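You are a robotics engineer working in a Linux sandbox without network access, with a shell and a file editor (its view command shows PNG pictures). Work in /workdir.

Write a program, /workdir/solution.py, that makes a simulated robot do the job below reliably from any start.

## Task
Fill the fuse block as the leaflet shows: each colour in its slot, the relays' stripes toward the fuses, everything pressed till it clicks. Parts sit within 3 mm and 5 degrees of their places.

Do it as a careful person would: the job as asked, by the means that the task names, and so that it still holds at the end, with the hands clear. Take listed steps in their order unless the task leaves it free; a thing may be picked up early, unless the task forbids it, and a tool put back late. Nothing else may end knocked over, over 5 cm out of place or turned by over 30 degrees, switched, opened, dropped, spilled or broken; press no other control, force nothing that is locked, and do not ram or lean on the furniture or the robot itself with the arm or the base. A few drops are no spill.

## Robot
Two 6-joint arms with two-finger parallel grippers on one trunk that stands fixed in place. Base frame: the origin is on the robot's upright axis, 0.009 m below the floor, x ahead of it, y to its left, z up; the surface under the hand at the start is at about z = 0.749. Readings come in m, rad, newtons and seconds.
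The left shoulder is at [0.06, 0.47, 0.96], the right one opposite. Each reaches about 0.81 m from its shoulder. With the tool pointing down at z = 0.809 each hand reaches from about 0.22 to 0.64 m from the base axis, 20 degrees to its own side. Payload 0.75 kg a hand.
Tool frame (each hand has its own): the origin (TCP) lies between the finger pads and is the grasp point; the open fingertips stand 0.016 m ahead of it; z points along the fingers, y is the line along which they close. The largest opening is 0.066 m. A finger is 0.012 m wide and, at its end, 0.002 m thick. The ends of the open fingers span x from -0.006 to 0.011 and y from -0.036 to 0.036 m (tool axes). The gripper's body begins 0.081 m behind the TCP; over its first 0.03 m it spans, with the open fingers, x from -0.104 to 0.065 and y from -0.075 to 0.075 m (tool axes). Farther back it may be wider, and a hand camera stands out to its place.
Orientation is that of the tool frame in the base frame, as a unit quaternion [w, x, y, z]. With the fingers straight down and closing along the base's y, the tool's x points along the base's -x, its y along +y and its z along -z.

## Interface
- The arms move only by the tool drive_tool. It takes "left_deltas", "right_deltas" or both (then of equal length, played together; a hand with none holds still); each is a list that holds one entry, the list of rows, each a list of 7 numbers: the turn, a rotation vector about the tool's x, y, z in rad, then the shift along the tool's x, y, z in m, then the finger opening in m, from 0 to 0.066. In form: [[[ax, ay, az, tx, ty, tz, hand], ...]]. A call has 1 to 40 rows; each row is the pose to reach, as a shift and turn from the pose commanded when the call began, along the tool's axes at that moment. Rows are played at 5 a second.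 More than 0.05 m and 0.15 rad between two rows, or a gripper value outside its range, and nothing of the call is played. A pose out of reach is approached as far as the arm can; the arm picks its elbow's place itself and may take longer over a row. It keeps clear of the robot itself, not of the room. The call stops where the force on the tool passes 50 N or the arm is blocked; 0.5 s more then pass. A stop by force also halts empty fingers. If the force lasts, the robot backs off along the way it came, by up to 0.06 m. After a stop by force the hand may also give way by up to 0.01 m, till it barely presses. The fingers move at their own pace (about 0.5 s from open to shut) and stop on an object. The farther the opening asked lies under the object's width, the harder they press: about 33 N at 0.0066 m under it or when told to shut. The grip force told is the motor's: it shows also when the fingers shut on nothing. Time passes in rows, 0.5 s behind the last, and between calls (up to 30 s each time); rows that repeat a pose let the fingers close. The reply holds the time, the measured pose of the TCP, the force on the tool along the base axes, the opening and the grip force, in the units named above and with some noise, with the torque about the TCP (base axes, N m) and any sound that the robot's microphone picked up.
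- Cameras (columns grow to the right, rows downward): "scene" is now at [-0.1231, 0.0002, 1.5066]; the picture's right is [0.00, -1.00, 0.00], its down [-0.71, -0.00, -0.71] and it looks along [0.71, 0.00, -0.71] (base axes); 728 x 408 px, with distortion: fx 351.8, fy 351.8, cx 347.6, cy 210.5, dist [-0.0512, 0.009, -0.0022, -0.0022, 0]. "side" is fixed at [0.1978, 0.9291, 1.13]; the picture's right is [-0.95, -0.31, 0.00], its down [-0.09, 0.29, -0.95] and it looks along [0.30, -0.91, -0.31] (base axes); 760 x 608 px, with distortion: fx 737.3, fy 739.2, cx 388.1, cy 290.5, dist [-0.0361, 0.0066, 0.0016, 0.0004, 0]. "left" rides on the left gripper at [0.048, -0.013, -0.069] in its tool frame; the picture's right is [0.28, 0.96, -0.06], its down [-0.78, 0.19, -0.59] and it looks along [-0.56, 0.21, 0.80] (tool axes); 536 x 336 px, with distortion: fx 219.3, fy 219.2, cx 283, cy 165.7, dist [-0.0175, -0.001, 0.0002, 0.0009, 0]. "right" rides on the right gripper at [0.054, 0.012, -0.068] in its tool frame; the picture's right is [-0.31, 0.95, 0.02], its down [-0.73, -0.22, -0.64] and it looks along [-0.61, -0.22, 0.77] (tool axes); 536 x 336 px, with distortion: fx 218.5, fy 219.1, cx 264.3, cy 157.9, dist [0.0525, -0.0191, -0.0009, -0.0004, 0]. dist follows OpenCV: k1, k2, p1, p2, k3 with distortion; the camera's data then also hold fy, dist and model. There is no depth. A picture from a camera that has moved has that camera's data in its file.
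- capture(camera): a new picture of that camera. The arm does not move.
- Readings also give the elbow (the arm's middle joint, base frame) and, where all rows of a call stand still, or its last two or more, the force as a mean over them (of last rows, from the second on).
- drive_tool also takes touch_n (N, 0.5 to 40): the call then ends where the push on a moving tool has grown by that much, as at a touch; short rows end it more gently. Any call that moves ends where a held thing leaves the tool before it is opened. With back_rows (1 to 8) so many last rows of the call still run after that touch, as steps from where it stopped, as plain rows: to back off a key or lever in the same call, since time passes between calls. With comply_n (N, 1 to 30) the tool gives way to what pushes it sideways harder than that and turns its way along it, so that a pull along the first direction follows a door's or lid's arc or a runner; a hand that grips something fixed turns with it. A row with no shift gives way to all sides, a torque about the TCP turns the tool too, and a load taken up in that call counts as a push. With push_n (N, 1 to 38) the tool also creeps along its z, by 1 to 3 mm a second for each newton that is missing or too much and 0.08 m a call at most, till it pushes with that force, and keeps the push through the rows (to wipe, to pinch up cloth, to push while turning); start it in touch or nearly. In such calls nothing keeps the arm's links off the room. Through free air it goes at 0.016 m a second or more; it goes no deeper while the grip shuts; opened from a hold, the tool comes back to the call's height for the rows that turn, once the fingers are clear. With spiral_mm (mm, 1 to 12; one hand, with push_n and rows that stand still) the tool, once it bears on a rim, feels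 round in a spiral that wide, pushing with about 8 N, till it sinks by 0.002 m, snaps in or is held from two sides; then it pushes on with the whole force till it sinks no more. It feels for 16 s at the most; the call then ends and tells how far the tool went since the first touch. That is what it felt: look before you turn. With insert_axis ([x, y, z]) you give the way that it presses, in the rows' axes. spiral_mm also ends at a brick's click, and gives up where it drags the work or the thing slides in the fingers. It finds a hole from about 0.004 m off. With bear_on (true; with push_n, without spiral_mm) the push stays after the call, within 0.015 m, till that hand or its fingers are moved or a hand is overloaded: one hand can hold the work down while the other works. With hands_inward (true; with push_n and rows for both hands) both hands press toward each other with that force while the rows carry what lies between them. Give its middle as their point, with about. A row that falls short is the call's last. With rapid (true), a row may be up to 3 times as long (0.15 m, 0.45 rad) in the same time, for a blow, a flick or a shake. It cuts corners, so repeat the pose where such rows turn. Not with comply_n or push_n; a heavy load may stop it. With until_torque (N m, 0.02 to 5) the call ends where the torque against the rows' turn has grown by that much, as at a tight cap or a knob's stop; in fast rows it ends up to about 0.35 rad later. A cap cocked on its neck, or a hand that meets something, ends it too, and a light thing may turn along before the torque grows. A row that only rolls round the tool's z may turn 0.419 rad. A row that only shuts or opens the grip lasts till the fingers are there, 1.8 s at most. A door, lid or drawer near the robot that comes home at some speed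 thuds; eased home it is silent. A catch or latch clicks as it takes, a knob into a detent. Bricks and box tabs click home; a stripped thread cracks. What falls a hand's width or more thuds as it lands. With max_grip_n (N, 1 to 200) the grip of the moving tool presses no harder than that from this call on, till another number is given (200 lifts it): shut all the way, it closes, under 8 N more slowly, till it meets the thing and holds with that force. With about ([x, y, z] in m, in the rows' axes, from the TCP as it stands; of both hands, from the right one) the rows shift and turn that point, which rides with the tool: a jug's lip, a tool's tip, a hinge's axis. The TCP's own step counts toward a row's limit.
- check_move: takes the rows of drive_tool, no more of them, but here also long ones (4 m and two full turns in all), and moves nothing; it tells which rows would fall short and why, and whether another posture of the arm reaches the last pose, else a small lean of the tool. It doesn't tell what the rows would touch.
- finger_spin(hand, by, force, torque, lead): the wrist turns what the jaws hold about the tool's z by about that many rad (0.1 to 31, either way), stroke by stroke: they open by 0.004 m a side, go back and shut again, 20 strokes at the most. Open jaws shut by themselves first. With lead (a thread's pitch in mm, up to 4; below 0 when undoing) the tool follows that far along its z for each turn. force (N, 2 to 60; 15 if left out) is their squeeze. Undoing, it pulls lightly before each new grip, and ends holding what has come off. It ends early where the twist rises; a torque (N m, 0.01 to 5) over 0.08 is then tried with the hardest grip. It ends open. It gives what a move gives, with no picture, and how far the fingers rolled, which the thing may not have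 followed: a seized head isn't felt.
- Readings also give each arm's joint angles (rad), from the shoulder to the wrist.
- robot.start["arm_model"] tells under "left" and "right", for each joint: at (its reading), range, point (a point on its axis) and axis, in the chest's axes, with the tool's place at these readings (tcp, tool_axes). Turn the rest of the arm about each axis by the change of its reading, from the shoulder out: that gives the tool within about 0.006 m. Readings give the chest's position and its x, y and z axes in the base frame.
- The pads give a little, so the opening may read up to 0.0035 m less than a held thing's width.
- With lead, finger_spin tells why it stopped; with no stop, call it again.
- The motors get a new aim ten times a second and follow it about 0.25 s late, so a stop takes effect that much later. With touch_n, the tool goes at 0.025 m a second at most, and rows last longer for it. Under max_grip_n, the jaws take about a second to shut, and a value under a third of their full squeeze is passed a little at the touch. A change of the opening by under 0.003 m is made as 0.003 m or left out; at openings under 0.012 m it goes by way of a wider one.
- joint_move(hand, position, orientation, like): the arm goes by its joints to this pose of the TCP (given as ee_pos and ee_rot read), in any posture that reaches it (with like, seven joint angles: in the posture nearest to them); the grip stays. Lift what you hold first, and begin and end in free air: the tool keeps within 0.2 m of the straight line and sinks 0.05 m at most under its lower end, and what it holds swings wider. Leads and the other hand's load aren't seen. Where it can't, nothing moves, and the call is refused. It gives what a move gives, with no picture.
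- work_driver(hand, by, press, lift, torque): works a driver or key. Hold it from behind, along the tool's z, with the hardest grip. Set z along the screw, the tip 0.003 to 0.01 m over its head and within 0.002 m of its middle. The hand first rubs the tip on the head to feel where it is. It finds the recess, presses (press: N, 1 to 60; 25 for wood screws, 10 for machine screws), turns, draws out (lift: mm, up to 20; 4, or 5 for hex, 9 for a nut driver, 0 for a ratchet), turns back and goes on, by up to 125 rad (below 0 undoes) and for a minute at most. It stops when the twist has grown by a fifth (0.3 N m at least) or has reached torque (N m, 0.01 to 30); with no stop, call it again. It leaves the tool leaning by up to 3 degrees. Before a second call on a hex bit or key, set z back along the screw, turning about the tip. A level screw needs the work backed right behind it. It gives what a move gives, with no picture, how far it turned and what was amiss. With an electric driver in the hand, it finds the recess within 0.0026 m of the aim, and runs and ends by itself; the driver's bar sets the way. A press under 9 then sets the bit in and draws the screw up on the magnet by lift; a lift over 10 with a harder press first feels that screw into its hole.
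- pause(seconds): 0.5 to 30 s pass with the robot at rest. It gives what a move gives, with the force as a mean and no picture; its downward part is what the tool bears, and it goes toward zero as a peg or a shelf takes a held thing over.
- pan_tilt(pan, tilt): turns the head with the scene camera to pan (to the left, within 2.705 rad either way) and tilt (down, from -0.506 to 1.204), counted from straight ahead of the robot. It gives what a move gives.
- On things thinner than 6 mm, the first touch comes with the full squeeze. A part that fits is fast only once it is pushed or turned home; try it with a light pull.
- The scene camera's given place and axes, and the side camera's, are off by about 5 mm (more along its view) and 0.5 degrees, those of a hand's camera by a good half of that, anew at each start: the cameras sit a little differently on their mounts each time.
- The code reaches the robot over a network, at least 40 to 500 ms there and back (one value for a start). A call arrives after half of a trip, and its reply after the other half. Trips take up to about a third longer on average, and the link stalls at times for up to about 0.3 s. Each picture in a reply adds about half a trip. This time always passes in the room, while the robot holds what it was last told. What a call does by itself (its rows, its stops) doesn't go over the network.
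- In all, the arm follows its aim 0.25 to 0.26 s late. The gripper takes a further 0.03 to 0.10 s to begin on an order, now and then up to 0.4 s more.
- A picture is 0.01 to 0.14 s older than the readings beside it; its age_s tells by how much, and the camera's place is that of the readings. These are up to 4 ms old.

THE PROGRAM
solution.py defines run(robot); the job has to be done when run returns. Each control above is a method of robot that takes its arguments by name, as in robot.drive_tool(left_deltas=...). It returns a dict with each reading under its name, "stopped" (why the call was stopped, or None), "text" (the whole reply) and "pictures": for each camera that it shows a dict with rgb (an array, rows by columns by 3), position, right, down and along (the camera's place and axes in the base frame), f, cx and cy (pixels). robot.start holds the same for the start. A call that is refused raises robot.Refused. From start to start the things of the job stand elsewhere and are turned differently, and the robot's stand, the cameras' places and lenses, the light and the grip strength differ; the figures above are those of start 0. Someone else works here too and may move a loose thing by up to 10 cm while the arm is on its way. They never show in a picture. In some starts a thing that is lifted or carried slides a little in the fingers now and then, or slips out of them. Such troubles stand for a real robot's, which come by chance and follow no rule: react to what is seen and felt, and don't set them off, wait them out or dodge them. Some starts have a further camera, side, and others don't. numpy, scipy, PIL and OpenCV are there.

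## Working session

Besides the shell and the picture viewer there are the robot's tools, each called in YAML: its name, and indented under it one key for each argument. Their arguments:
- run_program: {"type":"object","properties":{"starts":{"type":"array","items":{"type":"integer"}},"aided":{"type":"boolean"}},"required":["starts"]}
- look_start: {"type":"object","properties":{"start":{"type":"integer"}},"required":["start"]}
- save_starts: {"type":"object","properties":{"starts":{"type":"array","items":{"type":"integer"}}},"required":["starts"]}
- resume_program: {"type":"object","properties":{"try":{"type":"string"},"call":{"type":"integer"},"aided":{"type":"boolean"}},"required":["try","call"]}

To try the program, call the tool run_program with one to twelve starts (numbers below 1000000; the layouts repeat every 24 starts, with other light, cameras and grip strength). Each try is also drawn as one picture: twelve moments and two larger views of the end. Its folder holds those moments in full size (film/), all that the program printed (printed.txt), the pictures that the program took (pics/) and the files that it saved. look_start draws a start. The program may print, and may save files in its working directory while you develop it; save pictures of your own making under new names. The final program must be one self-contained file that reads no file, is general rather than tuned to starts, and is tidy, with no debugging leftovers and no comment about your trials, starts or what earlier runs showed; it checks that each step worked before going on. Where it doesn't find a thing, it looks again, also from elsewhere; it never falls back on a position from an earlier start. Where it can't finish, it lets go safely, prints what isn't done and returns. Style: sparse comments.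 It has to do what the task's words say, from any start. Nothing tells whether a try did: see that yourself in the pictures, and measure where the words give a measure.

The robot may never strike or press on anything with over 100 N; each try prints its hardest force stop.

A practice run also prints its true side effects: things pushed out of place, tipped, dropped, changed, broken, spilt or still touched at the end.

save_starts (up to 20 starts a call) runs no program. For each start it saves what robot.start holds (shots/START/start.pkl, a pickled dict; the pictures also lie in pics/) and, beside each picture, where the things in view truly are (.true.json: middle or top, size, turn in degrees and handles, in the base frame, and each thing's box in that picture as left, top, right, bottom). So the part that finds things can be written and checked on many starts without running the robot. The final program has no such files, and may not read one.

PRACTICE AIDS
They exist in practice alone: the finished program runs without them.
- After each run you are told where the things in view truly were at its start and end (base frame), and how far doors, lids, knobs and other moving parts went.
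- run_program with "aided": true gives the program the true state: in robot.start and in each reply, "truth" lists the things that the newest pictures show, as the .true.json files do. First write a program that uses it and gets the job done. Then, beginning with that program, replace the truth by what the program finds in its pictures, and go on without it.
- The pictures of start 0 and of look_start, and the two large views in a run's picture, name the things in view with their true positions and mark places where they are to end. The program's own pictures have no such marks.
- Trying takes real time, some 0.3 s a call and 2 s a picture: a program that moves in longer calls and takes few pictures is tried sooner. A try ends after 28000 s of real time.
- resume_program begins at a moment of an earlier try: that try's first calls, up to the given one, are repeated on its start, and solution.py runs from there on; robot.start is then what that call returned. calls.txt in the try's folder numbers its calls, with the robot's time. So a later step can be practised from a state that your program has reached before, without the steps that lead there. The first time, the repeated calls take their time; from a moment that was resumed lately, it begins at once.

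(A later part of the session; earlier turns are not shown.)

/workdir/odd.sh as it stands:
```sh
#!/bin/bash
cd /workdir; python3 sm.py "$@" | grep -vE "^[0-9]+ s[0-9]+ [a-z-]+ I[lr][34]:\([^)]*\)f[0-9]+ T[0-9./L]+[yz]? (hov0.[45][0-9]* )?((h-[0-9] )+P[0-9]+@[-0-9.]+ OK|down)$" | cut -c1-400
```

```bash
cd /workdir && ./rep.sh 51 | cut -c1-300; wc -l src/*; cat nt.sh; cat rep.sh
```

```text
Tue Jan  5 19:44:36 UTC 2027
runs/051_start1012 snap 17 pop 0 thud 0 caught 0
runs/051_start1013 snap 18 pop 0 thud 0 caught 0
runs/051_start1014 snap 10 pop 0 thud 0 caught 0
runs/051_start1015 snap 18 pop 0 thud 0 caught 0
runs/051_start1016 snap 18 pop 0 thud 0 caught 0
runs/051_start1017 snap 18 pop 0 thud 0 caught 0
## runs/051_start1012 1224 2185.9 ==== seat 16 fuse orange cpu 461 wall 2480 rss 500
611 s16 ora-fuse inf Il3:(0.64,0.09,t100,w0.79)f123 TROUBLE there is no way to grip the part
617 s16 ora-fuse inf stock
664 s16 ora-fuse inf stock
713 s16 ora-fuse inf stock
788 s16 ora-fuse inf Il3:red-fuse(0.82,0.56,t90,w0.55)>Nonef133 stock stock
844 s16 ora-fuse Ir5:(0.43,-0.03,t59,w0.30)f136 stock
854 s16 ora-fuse inf stock
902 s16 ora-fuse inf stock
962 s16 ora-fuse inf stock
1012 s16 ora-fuse inf stock
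1061 s16 ora-fuse inf stock
1123 s16 ora-fuse inf Il3:(0.65,0.09,t99,w0.79)f153 TROUBLE there is no way to grip the part
1130 s16 ora-fuse inf stock
1179 s16 ora-fuse inf stock
1224 s16 ora-fuse inf stock
## runs/051_start1013 870 1576.6 ==== seat 0 relay black cpu 228 wall 1856 rss 453
473 s11 gre-fuse Ir4:green-fuse(0.39,0.00,t90,w0.82)>Nonef89 stock stock
553 s7 gre-fuse stock
745 s16 ora-fuse Il3:(0.52,0.23,t0,w0.91)f138 T1.1/34/34y b0 h-5 P33@-2.8 OK
## runs/051_start1014 1206 2317.3 ==== seat 10 fuse red cpu 1027 wall 3341 rss 524
136 s1 whi-relay Ir3:(0.38,-0.25,t90,w0.89)f12 T10.6/40/50 h-1 h-4 w4.8 P33@4.4 held0.45f19 h-8 TAMP 0.79 f20 TAMPED False [ 2.8 -2.1 7.3] TAMP 0.83 f21 TAMPED False [-1.4 1.1 1.9] SILENT None
194 s1 whi-relay Ir3:(0.58,-0.01,t1,w0.72)f22 T6.5/55/54 # drive_tool ['stopped in row 7 (right hand): the force on the tool passed its limit at 50 N (the readings are from after the stop # joint_move ['stopped (right hand): the arm was blocked; the commanded pose is now the measured one'] b0 # driv
214 s1 whi-relay Ir3:white-relay(0.27,0.00,t90,w0.72)>Nonef28 stock stock
234 s1 whi-relay Ir5:white-relay(0.53,-0.29,t0,w0.77)>white-can(0.51,-0.30,t0,w0.46)f31 stock
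244 s1 whi-relay Ir3:(0.51,-0.31,t0,w0.84)f36 T2.9/20/20 h24 FAILED TROUBLE the part would not go in down
277 s1 whi-relay Ir3:(0.27,-0.00,t0,w0.95)f43 T0.4/38/38 h26 FAILED TROUBLE the part would not go in down
310 s1 whi-relay Ir3:(0.27,0.00,t90,w0.86)f50 T0.6/52/38 h25 FAILED TROUBLE the part would not go in down
341 s1 whi-relay Ir3:(0.27,0.00,t90,w0.89)f57 T0.6/52/38 h24 FAILED TROUBLE the part would not go in down
372 s1 whi-relay Ir3:(0.27,0.00,t90,w0.88)f64 T0.9/52/38 h24 FAILED TROUBLE the part would not go in down
404 s1 whi-relay Ir3:(0.27,0.00,t90,w0.88)f71 T0.6/52/38 h25 FAILED TROUBLE the part would not go in down
437 s0 bla-relay Ir5:(0.41,-0.32,t90,w0.32)f78 stock
447 s0 bla-relay Ir4:black-relay(0.43,-0.38,t90,w0.86)>Nonef83 stock
455 s0 bla-relay Ir3:(0.43,-0.41,t90,w0.88)f87 T2.0/40/50 held0.44f93 h0 h-2 P27@6.6 w2.7 OK
487 s2 bla-relay Ir5:(0.51,-0.36,t180,w0.43)f94 stock
594 s1 whi-relay tight way -10.4 stock
645 s1 whi-relay Ir3:(0.53,-0.05,t1,w0.83)f120 TAMP 0.74 f123 TAMPED False [ 0.7 -1.6 2.5] TAMP 0.83 f124 TAMPED False [ 0.8 -1.2 0.3] SILENT None
677 s1 whi-relay Ir3:(0.53,-0.05,t1,w0.73)f125 T2.9/35/34 b0 # drive_tool ['stopped in row 5 (right hand): the force on the tool passed its limit at 50 N (the readings are from after the stop TROUBLE stopped in row 5 (right hand): the force on the tool # drive_tool ['stopped in row 5 (right hand): t
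703 s1 whi-relay Ir5:white-relay(0.53,-0.05,t1,w0.73)>white-can(0.54,-0.04,t90,w0.42)f131 stock stock
727 s1 whi-relay Ir3:(0.55,-0.08,t2,w0.80)f136 TAMP 0.74 f139 TAMPED False [ 1.4 -2.7 2.7] TAMP 0.83 f140 TAMPED False [ 1.1 -0.9 2.6] SILENT None
759 s1 whi-relay Ir3:(0.55,-0.08,t0,w0.86)f141 T2.8/28/28 h-8 P38@2.6 h-11 TAMP 0.84 f149 TAMPED False [0.4 0.2 0.5] TAMP 0.84 f150 TAMPED False [ 1.8 -0.2 2.7] SILENT None
821 s1 whi-relay Ir3:(0.53,-0.08,t0,w0.87)f151 T3.6/20/20 b0 # drive_tool ['stopped in row 4 (right hand): the force on the tool passed its limit at 50 N (the readings are from after the stop TROUBLE stopped in row 4 (right hand): the force on the tool # drive_tool ['stopped in row 26 (right hand): 
845 s1 whi-relay Ir5:white-relay(0.27,0.00,t0,w0.87)>black-relay(0.27,-0.01,t180,w0.29)f157 stock stock
870 s1 whi-relay Ir3:black-relay(0.56,-0.03,t90,w0.52)>Nonef162 stock Il3:black-relay(0.22,0.59,t147,w0.53)>Nonef165 stock Ir3:black-relay(0.55,-0.04,t0,w0.75)>Nonef168 stock stock stock
954 s1 whi-relay Il3:(0.34,0.02,t10,w0.98)f171 TAMP 0.84 f174 TAMPED False [ 0.3 -2.2 2.1] TAMP 0.84 f175 TAMPED False [ 0.9 -1.2 1.5] SILENT None
## runs/051_start1015 1008 1750.0 ==== seat 0 relay black cpu 307 wall 2321 rss 517
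203 s2 bla-relay Ir3:(0.73,-0.18,t90,w0.79)f27 T18.6/46/120/L19 held0.37f31 down
319 s1 whi-relay Il3:white-can(0.38,0.40,t0,w0.73)>white-relay(0.38,0.40,t90,w0.76)f55
325 s1 whi-relay Il3:(0.38,0.40,t90,w0.95)f58 T8.7/56/34 h-0 h-0 h-0 h-0 FAILED h-0 h-0 h-1 h-1 FAILED h1 h-0 h-0 h-1 FAILED h-1 h-1 h-1 h-1 FAILED TROUBLE the part would not go in down
465 s11 gre-fuse tight way -12.9 Il3:(0.28,0.32,t90,w0.91)f85 T1.1/52/38 h-2 h-3 P33@0.4 OK
528 s9 yel-fuse Il5:(0.59,0.37,t90,w0.87)f99 T2.4/30/60 h-0 h-2 h-3 P27@1.6 OK
622 s7 gre-fuse Il3:(0.35,0.18,t90,w0.90)f121 T1.4/52/38 h3 h3 h3 h3 FAILED h2 h3 h2 h2 FAILED h2 h2 h2 h-1 FAILED h-1 h-1 h-1 h-1 P27@10.4 w10.4 w10.2 h-3 FAILED TROUBLE the part would not go in down
837 s14 yel-fuse Il5:(0.54,0.48,t90,w0.85)f163 T3.0/58/34 h-3 h-4 P33@0.1 OK
931 s12 yel-fuse Il5:(0.27,0.00,t90,w0.90)f184 T1.5/30/60 hov0.07 TROUBLE the part is not where it was seen
944 s12 yel-fuse Il3:yellow-fuse(0.27,0.00,t90,w0.90)>Nonef190 stock
## runs/051_start1016 831 1499.7 ==== seat 0 relay black cpu 233 wall 1779 rss 469
82 s5 whi-can Ir3:(0.50,-0.35,t90,w0.93)f0 T0.5/45/47 h-1 h-3 w1.7 P27@0.8 h-10 TAMP 0.83 f8 TAMPED True [ 0.1 -0.6 -0.7] OK
## runs/051_start1017 855 1460.1 ==== seat 0 relay black cpu 252 wall 1789 rss 466
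276 s4 whi-relay Ir3:(0.56,-0.27,t180,w0.92)f45 T19.2/56/124z TROUBLE the grip missed
   214 src/10_geometry.py
   156 src/15_shapes.py
   288 src/20_arm.py
   124 src/30_block.py
   310 src/40_rig.py
    28 src/50_trays.py
   275 src/55_parts.py
    49 src/58_leaflet.py
   197 src/60_plan.py
   294 src/70_hold.py
   335 src/80_job.py
    77 src/dbg.py
  2347 total
#!/bin/bash
# nt.sh run start from to
awk -v a=$3 -v b=$4 '$1>=a && $1<=b' /workdir/runs/$(printf %03d $1)_start$2/notes.txt | grep -v "N'\]$" | cut -c1-260
#!/bin/bash
cd /workdir; date; for d in runs/$(printf %03d $1)_*; do echo $d snap $(grep -c snap $d/notes.txt) pop $(grep -c "pop" $d/notes.txt) thud $(grep -c thud $d/notes.txt) caught $(grep -c CAUGHT $d/notes.txt); done
./odd.sh $1 | sed -E 's/TWIST -?[0-9]+ /w/g; s/P[0-9]+@8[0-9.]+ //g' | grep -vE "^[0-9]+ s[0-9]+ [a-z-]+( I[lr][34]:\([^)]*\)f[0-9]+ T[0-9./L]+[yz]? (h-?[0-9] )+P[0-9]+@[-0-9.]+ (w[-0-9.]+ )*(P[0-9]+@[-0-9.]+ )?(h-[0-9]+ TAMP 0.[7-9][0-9]* f[0-9]+ TAMPED True \[[^]]*\] )?OK)?$"
```

```bash
cd /workdir && cat src/70_hold.py src/80_job.py
```

```text
# ---------------------------------------------------------------- handling a part

STEADY, SLIPPED = [0.0005, 0.0005, 0.0005, 0.003, 0.003, 0.003], [0.002, 0.0006, 0.002, 0.005, 0.02, 0.005]
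WOBBLY = [0.0015, 0.0015, 0.002, 0.05, 0.05, 0.02]
PUSHES = 12, 20, 27, 33, 38, 43
ENGAGED = 0.0068  # a part that stands higher than this has not found its slots
SLID = -0.0045  # one that seems to stand lower has slid in the fingers


class Hold:
    """A part in a hand; T is its pose in the tool frame."""

    def __init__(self, rig, part, take):
        self.rig, self.part, self.kind, self.take = rig, part, part.kind, take
        self.arm, self.T = take.arm, inv(take.grip)
        self.thinnest = 2 * self.kind.half.min() - 0.004 if take.askew else take.width - 0.005

    def pose(self):
        return self.arm.tool() @ self.T

    def find(self):
        """The part's pose as the hand sees it from just above."""
        views, T = [self.rig.snap(self.arm)], self.part.T
        shifts = grid(range(-9, 10), range(-9, 10), [0]) * MM
        rough = shifted(T, shifts[np.argmax(rate(self.kind.body, views, T[None], shifts) - 10 * norm(shifts))])
        near, far = (refine(self.kind.shape, views, start, [0.0015] * 3 + [0.003] * 3, self.rig.fixtures(), reaches, 0.0003)
                     for start, reaches in ((T, (3, 2, 2)), (rough, (5, 3, 2))))
        T, share = far if far[1] > near[1] + 0.14 else near
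        note("  hover", round(share, 2), mm(T[:3, 3] - self.part.T[:3, 3]), film(views[0], self.kind, T))
        if share < 0.3:
            raise Trouble("the part is not where it was seen")
        return T

    def pick(self):
        rig, arm, part, take = self.rig, self.arm, self.part, self.take
        rig.use(arm)
        arm.grip = take.opening
        rig.go(arm, arm.posture(shifted(part.T @ take.approach, UP * 0.034)))
        grasp = self.find() @ take.approach
        arm.settle(shifted(grasp, UP * 0.018), 0.0012, 3)
        arm.settle(grasp, 0.0015, 2, 0.006, 0.001)
        if arm.tool()[2, 3] > grasp[2, 3] + 0.0035:
            arm.settle(grasp, 0.002, 2, 0.003, 0.003)
        if arm.tool()[2, 3] > grasp[2, 3] + 0.006 and len(part.failed) < 3:
            arm.withdraw()
            raise Trouble("the fingers did not get down round the part")
        arm.jaws(0.0, max_grip_n=6 if take.askew else 200 if take.firm else 11)
        note("  shut", mm(arm.width - take.width), mm(gap(arm.tool(), grasp)))
        square = not take.askew and norm(gap(take.grip, take.approach)[3:]) < 0.1
        if not self.thinnest < arm.width < take.width + (0.003 if square else 0.011):
            arm.jaws(take.opening)
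            arm.withdraw()
            raise Trouble("the grip missed")
        self.T = pose(p=(apply(inv(arm.tool()) @ grasp, PAD_MIDDLE) - PAD_MIDDLE) * [1, 0, 1]) @ self.T
        rig.parts.remove(part)
        arm.hold = self
        arm.rise(0.045)
        self.feel()
        if not take.askew:
            self.examine(check_stripe=True)

    def leave(self, T):
        """Notes the part as loose again, at about this pose."""
        self.part.T, self.part.checked, self.part.failed, self.arm.hold = T, False, [], None
        self.rig.parts.append(self.part)

    def feel(self):
        """Checks that the part is still in the fingers."""
        rig, arm = self.rig, self.arm
        if arm.width < self.thinnest or "left the" in arm.reply["text"]:
            arm.jaws(0.0)
            if arm.width < 0.004:
                falls = shifted(self.pose(), -np.outer(np.arange(0, 0.5, 0.002), UP))
                room = rig.clearance((falls[:, None, :3, 3], np.array([self.kind.half[2]])), rig.fixtures())
                self.leave(falls[np.argmax(room < 0.003)])
                raise Trouble("the part slipped out")
            if arm.width < self.thinnest:
                self.thinnest = 0.004
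                raise Trouble("the part has turned in the fingers")

    def carry(self, T):
        """Takes the part to a pose in free air."""
        self.rig.use(self.arm)
        try:
            self.rig.go(self.arm, self.arm.posture(T @ inv(self.T)))
        finally:
            self.feel()

    def examine(self, check_stripe=False):
        """Measures how the part sits in the fingers; returns the view."""
        kind, view = self.kind, self.rig.snap(self.arm)
        views = [view.placed(self.arm.eye())]
        T, share = refine(kind.shape, views, self.T, STEADY, reaches=(5, 4, 3, 2), play=0.0002)
        if share < 0.6:
            slides = pose(p=PAD_MIDDLE) @ pose(rot_y(np.arange(-40, 41, 2.5) * DEG)) @ pose(p=-PAD_MIDDLE) @ self.T
            shifts = grid(np.arange(-8, 9), [0], np.arange(-8, 9)) * MM
            scores = rate(kind.shape, views, slides, shifts) - 8 * norm(shifts) - abs(np.linspace(-0.2, 0.2, len(slides)))[:, None]
            i, j = divmod(scores.argmax(), len(shifts))
            slid, better = refine(kind.shape, views, shifted(slides[i], shifts[j]), SLIPPED, play=0.0002)
            note("    wide", round(share, 2), round(better, 2), mm(gap(self.T, slid)))
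            if better > share + 0.15:
                T, share = slid, better
        if check_stripe and kind is RELAY and share > 0.5:
            turned = T @ pose(rot_z(np.arange(4) * np.pi / 2))
            stripes = [Part(kind, U, share, views, ()).stripe for U in turned]
            stripes[0] < max(stripes) and note("    stripes", np.round(stripes, 2))
            T = turned[np.argmax(stripes)] if max(stripes) > 0.3 and stripes[0] < -0.3 else T
        note("  held", round(share, 2), mm(T[:3, 3] - self.T[:3, 3]), (turn_of(T[:3, :3] @ self.T[:3, :3].T) / DEG).round(1), film(views[0], kind, T))
        self.T = T
        return view

    def release(self):
        """Opens the fingers as far as the things around allow, and lifts them off."""
        rig, arm, plays = self.rig, self.arm, np.arange(4, 13) * MM
        spans = np.minimum(OPEN, max(arm.width + 0.001, self.take.width) + plays)
        room = [rig.clearance(arm.body(arm.q, span), rig.obstacles(self.part), 0) for span in spans]
        arm.jaws(spans[np.argmax(np.minimum(room, plays / 2) + plays / 10)])
        note("  release", mm(arm.grip - spans[0] + 0.004), mm(room))
        arm.hold = None
        arm.withdraw()

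    def clings(self):
        """Whether the part has come up with the open hand, its blades caught in a pad."""
        view = self.rig.snap(self.arm).placed(self.arm.eye())
        T = shifted(self.T, [0, -np.sign(self.T[1, 2]) * (self.arm.width - self.take.width) / 2, 0])
        share = refine(self.kind.shape, [view], T, SLIPPED, reaches=(7, 5, 3, 2), play=0.0005)[1]
        note("  clings", round(share, 2), film(view, self.kind, T))
        return share > 0.42

    def set_down(self, place):
        arm = self.arm
        self.carry(shifted(place, UP * 0.03))
        arm.settle(shifted(place, UP * 0.006) @ inv(self.T), 0.002, 2)
        arm.line(shifted(place, -UP * 0.001) @ inv(self.T), 0.003)
        self.feel()
        note("  down", mm(self.pose()[:3, 3] - place[:3, 3]))
        self.leave(place)
        down = arm.tool()
        self.release()
        for force in (10, 18):
            if self.take.firm or not self.clings():
                break
            arm.line(down)
            arm.follow([arm.q] * 2, force)
            arm.jaws(OPEN)
            arm.withdraw()

    def height(self):
        """How far the part's body stands above the block."""
        return apply(self.pose(), -UP * self.kind.half[2])[2] - self.rig.state[2]

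    def over(self, home, height):
        """The tool's pose that has the blades' tips over their slots."""
        goal, tips = shifted(self.rig.block() @ home, UP * height), self.kind.tips
        T = goal @ inv(self.T)
        for _ in range(3):
            T = self.arm.lean_to_reach(T[None])[0][0]
            T = shifted(T, apply(goal, tips) - apply(T @ self.T, tips))
        return T

    def sight(self):
        """Measures the part and the block in one picture; False if the block is not where it should be."""
        view = self.examine()
        self.rig.unsettle_block(0.001)
        before = self.rig.state[:4].copy()
        count = self.rig.see_block(view, [apply(self.pose(), self.kind.shape.corners)])
        note("  block", count, round(self.rig.surprise, 1), mm(self.rig.state[:4] - before))
        return count > 0

    def tell(self, home):
        note("  height", mm(self.height() - self.kind.travel), mm(apply(inv(self.rig.block() @ home) @ self.pose(), UP * self.kind.shape.corners[:, 2].min())[:2]), self.arm.clicked)

    def feed(self, home):
        """Lowers the blades into the mouths of their slots, feeling about if need be; False if they stay on top."""
        arm, travel = self.arm, self.kind.travel
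        arm.settle(self.over(home, travel + 0.0035), 0.0007, 3)
        arm.settle(self.over(home, travel), 0.0008, 3, 0.002)
        arm.line(self.over(home, travel - 0.006), 0.002)
        self.tell(home)
        for radius, enough in ((0.0015, 0.003), (0.003, 0.002), (0.0045, 0.0012)):
            if arm.clicked or not travel - enough < self.height() < travel + 0.005:
                break
            a = np.linspace(0, 4 * np.pi, 20)
            circle = np.c_[np.cos(a), np.sin(a), 0 * a] * radius * np.minimum(1, 1.5 * np.sin(a / 4))[:, None]
            goal = self.over(home, travel - 0.006)
            lag = apply(goal @ self.T, self.kind.tips) - apply(self.pose(), self.kind.tips)
            arm.follow(arm.posture(shifted(goal, circle + np.clip(0.6 * lag, -0.0015, 0.0015) * [1, 1, 0])), 1)
            self.tell(home)
        return arm.clicked or self.height() < travel - 0.001

    def push(self, forces):
        """Pushes harder and harder; False if the fingers slide down the part."""
        for force in forces:
            before, more = self.pose(), self.arm.bear_down(force)
            if self.height() < SLID:
                self.T = inv(self.arm.tool()) @ before
                note("  SLID")
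                return False
            if not more:
                break
        return True

    def press(self):
        """Pushes the part home, turning it to and fro while its blades bind; True if it stands by itself."""
        arm = self.arm
        first, step, count, free = (1, 7 * DEG, 3, 0.0035) if self.kind is CAN else (3, 2.5 * DEG, 1, 0.005)
        held = self.push(PUSHES[:first])
        tool, axis = arm.tool(), pose(p=self.pose()[:3, 3])
        for angle in grid(range(1, count + 1), (step, -step)).prod(1):
            if arm.clicked or not held or self.height() < free:
                break
            arm.line(axis @ pose(rot_z(angle)) @ inv(axis) @ tool, 0.008, push=PUSHES[first - 1] * 0.7)
            note("  TWIST", round(angle / DEG), mm(self.height()))
        held = held and self.push(PUSHES[first:5 if self.height() < ENGAGED else 3])
        arm.relax()
        if arm.clicked or not held and SLID < self.height() < free:
            return True
        self.feel()
        self.examine()
        note("  height", mm(self.height() - self.kind.travel), [0, 0], False)
        return SLID < self.height() < ENGAGED and self.pose()[2, 2] > np.cos(12 * DEG)

    def insert(self, home):
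        """Puts the part into its socket, so far that it stands by itself, and lets go; True if it clicked."""
        rig, arm, travel = self.rig, self.arm, self.kind.travel
        for aside in (0, 0, 0.0012, -0.0012):
            self.carry(shifted(rig.block() @ home, UP * (travel + 0.036)))
            if not self.sight():
                rig.relocate_block(arm)
                self.carry(shifted(rig.block() @ home, UP * (travel + 0.036)))
            arm.line(self.over(home, travel + 0.009))
            self.feel()
            self.sight()
            arm.clicked = False
            if self.feed(shifted(home, [0, aside, 0])) and self.press():
                self.release()
                return arm.clicked
            note("  FAILED")
            misjudged = not SLID < self.height() < travel + 0.005
            arm.rise(0.03)
            rig.unsettle_block(0.003)
            if misjudged:
                break
        raise Trouble("the part would not go in")


def tamp(rig, seat, tries):
    """Presses on the part in a seat with the shut fingertips, in another posture each try; True if it clicks."""
    tips = np.outer(np.interp(TOOL_TURNS[:, 2, 0], (-0.05, 0.05), FINGER[0, 2:0:-1]), [1, 0, 0]) + UP * FINGER[0, 0]
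    poses = pose(TOOL_TURNS, apply(rig.block(), SEATS[seat] + UP * 2 * SOCKETS[seat].half[2])) @ pose(p=-tips)
    touches, costs = inv(rig.block()) @ poses, np.zeros((2, len(poses)))
    for cost, arm in zip(costs, rig.arms):
        q = arm.solve(poses)
        cost += effort(rig, arm, shifted(poses, UP * 0.004), np.zeros(len(poses)), rig.obstacles(), 0, SEAT_GAP)[0]
        cost += 6 * poses[:, 2, 2] + 0.3 * abs(q - arm.q).max(1) + 6 * ramp(arm.strength(q), 50, 15)
    for _ in range(tries):
        i, j = divmod(costs.argmin(), len(poses))
        if np.isfinite(costs[i, j]) and press_top(rig, rig.arms[i], seat, touches[j]):
            return True
        costs[i] += 0.5 + 3 * ramp(norm(TOOL_TURNS - TOOL_TURNS[j]).max(1), 1, 0)
    return False


def press_top(rig, arm, seat, touch):
    kind = SOCKETS[seat]
    rig.use(arm)
    arm.grip = OPEN / 2
    rig.go(arm, arm.posture(shifted(rig.block() @ touch, UP * (kind.travel + 0.02))))
    rig.unsettle_block(0.002)
    view = rig.snap(arm)
    rig.see_block(view)
    places = shifted(rig.block() @ homes_of(seat)[0], np.outer((0.001, 0.004, 0.008), UP))
    share = max(refine(kind.body, [view], T, WOBBLY, play=0.0003)[1] for T in places)
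    note("  TAMP", round(share, 2), film(view, kind, places[0]))
    if share < 0.48:
        raise Trouble(f"the {kind.name} does not stand in its seat")
    arm.grip, arm.clicked = 0.0, False
    for height in (kind.travel + 0.002, ENGAGED + 0.001):
        arm.settle(shifted(rig.block() @ touch, UP * height), 0.001, 3)
    arm.line(rig.block() @ touch, 0.003)
    # The harder the push, the deeper the part has to stand, lest the tips slide off it.
    heights = (kind.travel - 0.002, ENGAGED + 0.001, ENGAGED) + ((0.005,) if kind is FUSE else (ENGAGED, ENGAGED))
    for force, height in zip(PUSHES[1:], heights):
        miss = apply(inv(rig.block()) @ arm.tool(), PAD_MIDDLE) - apply(touch, PAD_MIDDLE)
        note("    tips", mm(miss))
        if arm.reply["stopped"] or (abs(miss) > [*0.6 * kind.half[:2], height]).any():
            break
        arm.bear_down(force)
    note("  TAMPED", arm.clicked, mm(arm.tool()[:3, 3] - (rig.block() @ touch)[:3, 3]))
    arm.relax()
    arm.rise(0.03)
    return arm.clicked


# ---------------------------------------------------------------- the job

STEPS, SEARCHES, PATIENCE = 10, 2, 5 * 3600
SWEEP = np.array([(0.58, 0.17), (0.44, 0.17), (0.32, 0.08), (0.3, 0.28), (0.32, 0.46), (0.45, 0.33), (0.48, 0.47),
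                  (0.57, 0.33), (0.66, 0.46), (0.69, 0.3), (0.64, 0.06)])
< truncated lines 302-354 >
...paints(rig, views)
        if len(wanted) == 1:
            spots += [(0, WHITE, point) for point in pale_places(rig)]
        spots = [(strength, colour, point) for strength, colour, point in spots if colour in colours
                 and norm((point - centre)[:2]) < radius and norm(point - rig.nearest_arm(point).shoulder) < REACH]
        rig.parts = find_parts(rig, views, spots, wanted + collections.Counter(part.kind for part in rig.parts if part.worth > SURE))
        note("stock", *(describe(part) for part in rig.parts if norm((part.T[:3, 3] - centre)[:2]) < radius))

    def look_for(self, kind, colour, views, **where):
        """Checks the big things in an overview, then looks for one part in it and in these views."""
        rig = self.rig
        overview = rig.overview()
        if rig.see_block(overview) < 7:
            rig.search_block(overview, rig.state[:2], 0.12, rig.state[3] + np.arange(-36, 37, 3) * DEG)
        rig.trays = [next((old for old in rig.trays if unmoved(old[1], T)), (shape, T)) for shape, T in find_trays(rig, overview, views)]
        colours = (BLACK, WHITE) if colour >= BLACK else (RED, ORANGE, YELLOW) if colour <= YELLOW else (colour,)
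        self.add_parts(views + [overview], collections.Counter({kind: 1 if where else 2}), (*colours, EDGY), **where)

    def inspect(self, arm, part):
        """Measures a part from close by and returns it anew; if it is gone, looks around for it."""
        rig, point = self.rig, part.T[:3, 3]
        q, sight = rig.viewpoints(arm, point + UP * 0.004, 0.15)
        if len(q) < 20:
            q, sight = map(np.concatenate, zip((q, sight), rig.viewpoints(arm, point + UP * 0.004, 0.22, 0.4)))
        axis = unit(part.T[:3, 2 if abs(part.T[2, 2]) < 0.7 else 1] * [1, 1, 0]) * 0.8
        views, stale, found = [], 0.3 * np.random.rand(len(q)) * bool(part.failed), None
        for wish in (0, -axis, axis, np.cross(axis, UP), np.cross(UP, axis))[:len(q)]:
            i = np.argmin(norm(sight - unit(UP + wish)) + 0.12 * abs(q - arm.q).max(1) + stale)
            stale += 2 * ramp(norm(sight - sight[i]), 0.5, 0)
            views.append(rig.look(arm, q[i]))
            find_paints(rig, views[-1])
            if len(views) >= min(3, len(q)):
                shown = [view.around(point) for view in views]
                kinds = [kind for kind in KINDS if kind is part.kind or part.worth < 0.85 and part.colour in kind.colours]
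                fits = [fit_part(rig, kind, shown, point, known=part.T) for kind in kinds]
                found = max(filter(None, fits), key=lambda fit: fit.worth, default=None)
                if not found or found.worth > 0.65 and found.margin > 0.025 and found.plain:
                    break
        note(" inspect", arm.name, len(views), describe(part), "->", found and describe(found), found and mm(found.T[:3, 3] - point),
             found and round(found.margin, 2), found and round(getattr(found, "hue", 0)), *[film(view, (found or part).kind, (found or part).T) for view in views])
        rig.parts.remove(part)
        enough = np.interp(self.idle, (1, 3), (0.65, 0.44))
        if found and max(found.worth, found.share - 0.2) > min(0.55, enough):
            found.checked, found.failed = True, part.failed
            rig.parts = [other for other in rig.parts if not found.overlaps(other)] + [found]
            if found.worth > enough:
                return found
        if views:
            before = list(rig.parts)
            self.add_parts(views, collections.Counter({part.kind: 1}), centre=point, radius=0.06)
            if rig.parts == sorted(before, key=lambda part: -part.worth) and found in rig.parts:
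                return found
            if part.worth > 0.7 and all(other in before or other.worth < SURE for other in rig.parts):
                ring = point[:2] + 0.07 * rot_z(np.arange(5) * 0.4 * np.pi)[:, :2, 0]
                self.look_for(part.kind, part.colour, views + self.sweep(arm, ring), centre=point, radius=0.16)
        return None

    def search(self, seat):
        """Looks again for a part that is missing: first at finds that are too many, then everywhere."""
        rig, kind = self.rig, SOCKETS[seat]
        spare = [part for part in rig.parts if not part.checked and set(part.kind.colours) & set(kind.colours)
                 and sum(self.suits(part, other) for other in self.open_seats())
                 < sum((other.kind, other.colour) == (part.kind, part.colour) for other in rig.parts)]
        for part in sorted(spare, key=lambda part: part.worth):
            if part in rig.parts:
                found = self.inspect(rig.nearest_arm(part.T[:3, 3]), part)
                if found and self.suits(found, seat):
                    return
        self.searches[seat] += 1
        views = [view for arm in rig.arms for view in
                 self.sweep(arm, SWEEP * [1, -arm.side] + np.random.uniform(-0.05, 0.05, SWEEP.shape), 0.6 * (self.searches[seat] % 2))]
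        self.look_for(kind, self.colours[seat], views)

    def sort_fuses(self):
        """Settles doubtful colours by how many of each are still wanted."""
        fuses = [part for part in self.rig.parts if part.kind is FUSE and part.worth > 0.6]
        colours = [self.colours[seat] for seat in self.open_seats() if SOCKETS[seat] is FUSE]
        misses = abs(np.subtract.outer([fuse.hue for fuse in fuses], PART_HUES[colours]))
        for i, j in zip(*linear_sum_assignment(np.minimum(misses, 30) ** 2)):
            if misses[i, j] < 17:
                fuses[i].colour = colours[j]

    def choose(self, seat):
        """The part for a seat, or None; the seats that take the same sort get their share."""
        self.sort_fuses()
        seats = self.open_seats()
        parts = [part for part in self.rig.parts if self.suits(part, seat)]
        if not parts:
            return None, None
        rivals = [other for other in seats[seats.index(seat):] if self.suits(parts[0], other)]
        parts = sorted(parts, key=lambda part: -part.worth)
        sure = sum(part.worth > 0.7 for part in parts)
        routes = [Route(self.rig, other, seats[seats.index(seat):seats.index(other)], self.moves[other])
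                  for other in rivals[:max(1, sure)]]
        costs = np.array([[route.start(part).cost for part in parts] for route in routes])
        fair = np.minimum(costs, 2 * HOPELESS) + [HOPELESS * ramp(part.worth, 0.7, 0.5) for part in parts]
        fair[0] *= 1.1
        best = linear_sum_assignment(fair)[1][0]
        best = best if np.isfinite(costs[0, best]) else fair[0].argmin()
        note(" plan", *costs[0].round(1), best, describe(parts[best]))
        return parts[best], routes[0]

    def offset(self, part, seat):
        """Where a part is against its place in a seat, if it stands in that the right way round; else None."""
        home = self.rig.block() @ homes_of(seat)[0]
        miss = part.T[:3, 3] - home[:3, 3]
        stands = self.suits(part, seat) and part.kind.agree(part.T, home) and norm(miss[:2]) < 0.005
        return miss if stands and miss[2] < ENGAGED else None

    def finish_seat(self, part, seat, clicked):
        """Makes sure that a part which stands in its seat is home: it has to click, or be flush where it clicked before."""
        rig, home = self.rig, homes_of(seat)[0]
        try:
            clicked = clicked or tamp(rig, seat, 2)
        finally:
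            if not clicked:
                part.T = shifted(rig.block() @ home, UP * 0.003)
                rig.parts.append(part)
        if not clicked:
            part = seat in self.clicked and self.inspect(rig.nearest_arm(part.T[:3, 3]), part)
            miss = self.offset(part, seat) if part else None
            note("  SILENT", miss)
            if miss is None or miss[2] > 0.002:
                return
            rig.parts.remove(part)
        rig.seated[seat] = part.kind, home
        self.clicked.add(seat)
        note("SEATED", seat)

    def secure(self):
        """Where a latch was heard to let go, presses on the parts nearest to that hand until one clicks again."""
        rig = self.rig
        for arm in rig.arms:
            hand, arm.popped_at = arm.popped_at, None
            rooms = {seat: rig.clearance(hand, kind.body.boxes(rig.block() @ T), 0) for seat, (kind, T) in rig.seated.items() if hand}
            hand and note("POPPED", {seat: mm(room) for seat, room in rooms.items()})
            for seat in sorted(rooms, key=rooms.get)[:4]:
                with contextlib.suppress(Trouble):
                    if rooms[seat] > 0.025 or tamp(rig, seat, 1):
                        break

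    def move(self, route, part, seat_allowed):
        """Takes a part to the route's seat or to a better place on the table."""
        take = route.start(part)
        if np.isinf(take.cost):
            raise Trouble("there is no way to grip the part")
        hold = Hold(self.rig, part, take)
        part.failed.append(take.grip)
        note(" take", round(take.cost, 1), "tilt", round(np.arccos(-(part.T @ take.approach)[2, 2]*.99999) / DEG), round(np.arccos(-take.grip[2, 2]*.99999) / DEG),
             "lean", round(norm(gap(take.grip, take.approach)[3:]) / DEG), "askew" * take.askew, mm(apply(take.grip, PAD_MIDDLE)), mm(take.width), mm(take.opening))
        try:
            hold.pick()
            self.idle = 0
            home, place = route.destination(hold, seat_allowed)
            if home is not None:
                return self.finish_seat(part, route.seat, hold.insert(home))
        except Trouble as trouble:
            if not take.arm.hold:
                raise
            note("TROUBLE", trouble)
            place = route.destination(hold, False)[1]
        hold.set_down(part.T if place is None else place)

    def clear_away(self, part):
        seat = min(self.order, key=lambda seat: (SOCKETS[seat] is not part.kind, not self.suits(part, seat), seat in self.rig.seated))
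        note("CLEAR", describe(part))
        part = self.inspect(self.rig.nearest_arm(part.T[:3, 3]), part)
        if part and part.kind is SOCKETS[seat]:
            self.move(Route(self.rig, seat), part, False)

    def advance(self, seat):
        """Brings a part into a seat, or one step nearer to it."""
        rig = self.rig
        self.idle += 1
        for part in rig.parts:
            x, y, z = apply(inv(rig.block()), part.T[:3, 3]) - SEATS[seat]
            if z > 0 and np.hypot(x, y) < 0.045:
                if not self.suits(part, seat):
                    return self.clear_away(part)
                route = Route(rig, seat)
                break
        else:
            part, route = self.choose(seat)
        if (not part or part.worth < SURE and self.idle % 5 == 0
                or part.checked and np.isinf(route.start(part).cost) and not route.hindrance(part)):
            return self.search(seat)
        take = route.start(part)
        part = self.inspect(take.arm if np.isfinite(take.cost) else rig.nearest_arm(part.T[:3, 3]), part)
        self.sort_fuses()
        if not part or not self.suits(part, seat):
            return
        if self.offset(part, seat) is not None and not part.failed:
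            rig.parts.remove(part)
            part.failed.append(np.eye(4))
            return self.finish_seat(part, seat, False)
        hindrance = route.start(part).cost > AWKWARD and route.hindrance(part)
        if hindrance and len(hindrance.failed) < 2:
            return self.clear_away(hindrance)
        self.moves[seat] += 1
        self.move(route, part, True)

    def let_go(self):
        """Puts back whatever is still in a hand."""
        for arm in self.rig.arms:
            for _ in range(2):
                with contextlib.suppress(Trouble, self.rig.robot.Refused):
                    if arm.hold:
                        arm.hold.set_down(arm.hold.part.T)
            if arm.hold:
                arm.hold.leave(arm.hold.part.T)
                arm.jaws(OPEN)

    def attempt(self, step, *arguments):
        """Runs a step; if it fails, frees the hands and returns False."""
        try:
            step(*arguments)
            return True
        except Exception as trouble:
            note("TROUBLE", trouble, "" if isinstance(trouble, Trouble) else traceback.format_exc().replace("\n", " | "))
            print(f"A step failed: {trouble}")
            self.let_go()
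            return False

    def fill(self, seats):
        self.searches.clear()
        for seat in seats:
            self.idle = 0
            for _ in range(STEPS):
                if seat in self.rig.seated or self.searches[seat] > SEARCHES or time.time() > self.deadline:
                    break
                checkpoint(self, seat)
                self.attempt(self.advance, seat)
                self.attempt(self.secure)

    def check(self):
        """Looks over the filled seats, and reopens those whose part stands proud or is gone."""
        rig, views = self.rig, []
        for x, side in itertools.product((-0.09, 0, 0.09), (0.2, 0.9)):
            point = apply(rig.block(), [x, 0, 0.02])
            view = rig.look_at(rig.nearest_arm(point), point, 0.15, UP - side * rig.block()[:3, 1])
            if view and rig.see_block(view):
                views.append(view)
        note("final", *[film(view, FUSE, rig.block() @ homes_of(8)[0]) for view in views])
        for seat in list(rig.seated):
            kind, home = rig.seated.pop(seat)
            place, boxes = rig.block() @ home, rig.fixtures()
            shown = [view for view in views if view.shows(view.project(apply(place, kind.core))).mean() > 0.6]
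            (_, flush), *raised = (refine(kind.body, shown, shifted(place, UP * height), [0.001, 0.001, 0.003] + [0.004] * 3,
                                          boxes, (3, 2, 2), 0.0003) for height in (0, 0.004, 0.008))
            T, share = max(raised, key=lambda fit: fit[1])
            note("  check", seat, len(shown), round(flush, 2), round(share, 2), mm(T[2, 3] - place[2, 3]))
            if len(shown) > 1 and share > max(0.55, flush + 0.1) and T[2, 3] - place[2, 3] > 0.003:
                rig.parts.append(Part(kind, T, share, shown, boxes))
                rig.parts[-1].colour = self.colours[seat]
            elif len(shown) < 2 or flush > 0.43:
                rig.seated[seat] = kind, home

    def work(self):
        for row in (0, 0, 1, 1, 2, 2):
            self.fill(self.order[6 * row:6 * row + 6])
        for _ in range(2):
            checkpoint(self, 0)
            self.attempt(self.check)
            if not self.open_seats():
                break
            self.fill(self.order)


def run(robot):
    job = Job(robot)
    if any(job.attempt(job.set_up) for _ in range(3)):
        job.work()
    job.attempt(job.rig.use, None)
    for seat in job.open_seats():
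        print(f"Not done: the {SOCKETS[seat].name} in row {seat // 6 + 1}, place {seat % 6 + 1}.")
    print(f"{len(job.rig.seated)} of {len(SEATS)} parts are seated.")
```

```bash
cd /workdir && ./nt.sh 51 1014 136 235
```

```text
136 260.4     withdraw [-0.4  0.3  2. ] [0.1, 0.6, -3.7] 0.3
136 260.4 SEATED 5
136 260.4 ==== seat 1 relay white cpu 86 wall 364 rss 294
136 260.4  plan 10.0 7.5 0 white-relay(0.38,-0.25,t90,w0.84)
142 274.0  inspect right 3 white-relay(0.38,-0.25,t90,w0.84) -> white-relay(0.38,-0.25,t90,w0.89) [-0.7 -0.8 -0.9] 0.28 0 f12 f13 f14
142 274.0  take 10.6 tilt 40 50 lean 0  [8. 0. 3.] 27.6 40.6
144 280.2   hover 0.78 [0.5 0.2 0.4] f15
145 281.7     settle [-0.7  0.8  1. ]
146 283.5     settle [-0.1 -1.2  0.2]
147 284.6   shut -0.9 [-0.9  0.5 -1.  -1.3 -3.3  5. ]
149 286.7   held 0.68 [ 0.   0.2 -0. ] [ 0.  -0.1  0. ] f16
151 291.4   held 0.71 [ 0.4 -0.1  0.4] [ 0.1 -0.1  0. ] f17
151 291.4   block 10 2.6 [-0.7  0.1 -0.   0.7]
153 293.5   held 0.71 [-0.  -0.   0.1] [ 0.1 -0.1  0.1] f18
153 293.5   block 12 2.0 [ 0.6 -0.1 -0.1 -0.4]
154 295.1     settle [1.1 1.4 4.5]
155 296.2     settle [-0.9 -0.2 -2.8]
156 297.2     settle [0.9 1.  4.2]
157 298.4     settle [-0.4  1.2  2.3]
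158 299.7     settle [-1.  -0.9 -3.8]
159 301.1     settle [ 1.4 -0.7  1.6]
160 302.8   height -0.8 [-1.3  2.6] False
161 307.4   height -3.6 [ 0. -1.] False
162 308.4   press 12 8.4 [-1.1, -0.5, 10.4] 21 False
163 309.5   press 20 8.6 [-4.0, -2.6, 18.8] 21 False
164 310.5   press 27 8.0 [-2.5, -1.7, 21.0] 21 False
165 311.7   TWIST 2 4.8
166 312.8   press 33 4.4 [7.7, 3.2, 8.1] 8 False
168 313.6     wide 0.45 0.57 [ 0.1  0.   1.6  0.2 80.4 -0.5]
168 313.6   held 0.45 [-0.1 -0.  -0. ] [ 0.1  0.2 -0.1] f19
168 313.6   height -7.6 [0, 0] False
169 315.0   release 12.0 [5.1 5.1 5.1 5.1 5.1 5.1 5.1 5.1 5.1]
170 316.4     withdraw [-0.1 -0.3  1.6] [9.9, 5.4, -3.6] 0.1
171 317.8     withdraw [1.6 0.4 5.6] [7.2, 3.6, -3.9] 0.1
173 319.6   TAMP 0.79 f20
174 321.5     settle [ 0.8 -0.8  0.8]
175 322.5     settle [ 0.3 -0.7 -0.5]
176 323.6     settle [-0.4 -0.4 -0.5]
177 325.4     tips [-1.1  2.2  8.7]
178 326.4   press 20 836.0 [1.1, 0.5, 19.2] 70 False
178 326.4     tips [1.3 3.  7.6]
179 327.5   press 27 835.7 [3.0, 2.6, 26.0] 70 False
179 327.5     tips [2.  2.9 7.4]
179 327.5   TAMPED False [ 2.8 -2.1  7.3]
183 333.0   TAMP 0.83 f21
184 335.0     settle [0.7 2.2 3.5]
185 336.0     settle [ 0.3  0.  -0.7]
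186 337.1     settle [0.6 0.  0.8]
187 338.7     tips [-1.2  1.   4.5]
188 339.8   press 20 832.0 [-4.0, -3.4, 20.0] 77 False
188 339.8     tips [-0.6  1.   4.3]
189 340.8   press 27 830.3 [4.3, 4.3, 23.7] 77 False
189 340.8     tips [-1.8 -1.5  2.6]
190 341.8   press 33 829.6 [4.5, 4.6, 28.8] 76 False
190 341.8     tips [-1.6 -1.4  1.8]
191 342.9   press 38 829.6 [3.4, 2.6, 33.4] 77 False
191 342.9     tips [-1.3 -1.3  1.9]
192 343.9   press 43 829.8 [3.7, 2.4, 39.6] 77 False
192 343.9   TAMPED False [-1.4  1.1  1.9]
194 346.4   SILENT None
194 346.4 ==== seat 1 relay white cpu 95 wall 461 rss 294
200 355.6  inspect right 3 white-relay(0.58,-0.01,t0,w0.89) -> white-relay(0.58,-0.01,t1,w0.72) [-1.9 -0.6 -1.5] 0.16 0 f22 f23 f24
200 355.6  take 6.5 tilt 55 54 lean 0  [-0. -8.  7.] 27.6 40.6
202 361.1   hover 0.82 [ 0.4 -0.5  0.2] f25
203 362.9     settle [ 0.4 -0.5 -0.6]
204 364.7     settle [-0.3 -1.5 -0.6]
205 365.7    # drive_tool ['heard: snap']
205 365.7   shut -0.7 [-0.8  1.4 -0.1 -5.  -2.5 -3.6]
206 367.8    # drive_tool ['stopped in row 7 (right hand): the force on the tool passed its limit at 50 N (the readings are from after the stop); the commanded pose is now the measured one']
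207 367.8   held 0.73 [-0.   0.1 -0. ] [-0.  -0.1  0. ] f26
209 370.0    # joint_move ['stopped (right hand): the arm was blocked; the commanded pose is now the measured one']
210 370.0   held 0.7 [ 0.  -0.1 -0.1] [-0.1 -0.1  0.1] f27
210 370.0   block 0 42.0 [0. 0. 0. 0.]
211 373.1    # drive_tool ['stopped in row 6 (right hand): the held thing left the tool; the commanded pose is now the measured one']
211 373.1 TROUBLE stopped in row 6 (right hand): the held thing left the tool; the commanded pose is now the measured one
214 377.9 TROUBLE the part slipped out 
214 377.9 ==== seat 1 relay white cpu 100 wall 496 rss 294
214 377.9  plan 7.6 3.7 1 white-relay(0.27,0.00,t90,w0.72)
220 391.0  inspect right 3 white-relay(0.27,0.00,t90,w0.72) -> None None None None f28 f29 f30
220 391.0 stock
234 407.0 outline 0.6 [ 41.5 -52.9  -0.1   0.    0.  100.7]
234 407.0 tray 6469.24951171875 [0.79 0.71] [ 6.5  0.6 -1. ]
234 407.0 tray 6109.9990234375 [0.59 0.63] [ 4.4 -0.9  1.5]
234 407.0 stock
234 407.0 ==== seat 1 relay white cpu 113 wall 532 rss 317
234 407.0  plan 0.7 0 white-relay(0.53,-0.29,t0,w0.77)
```

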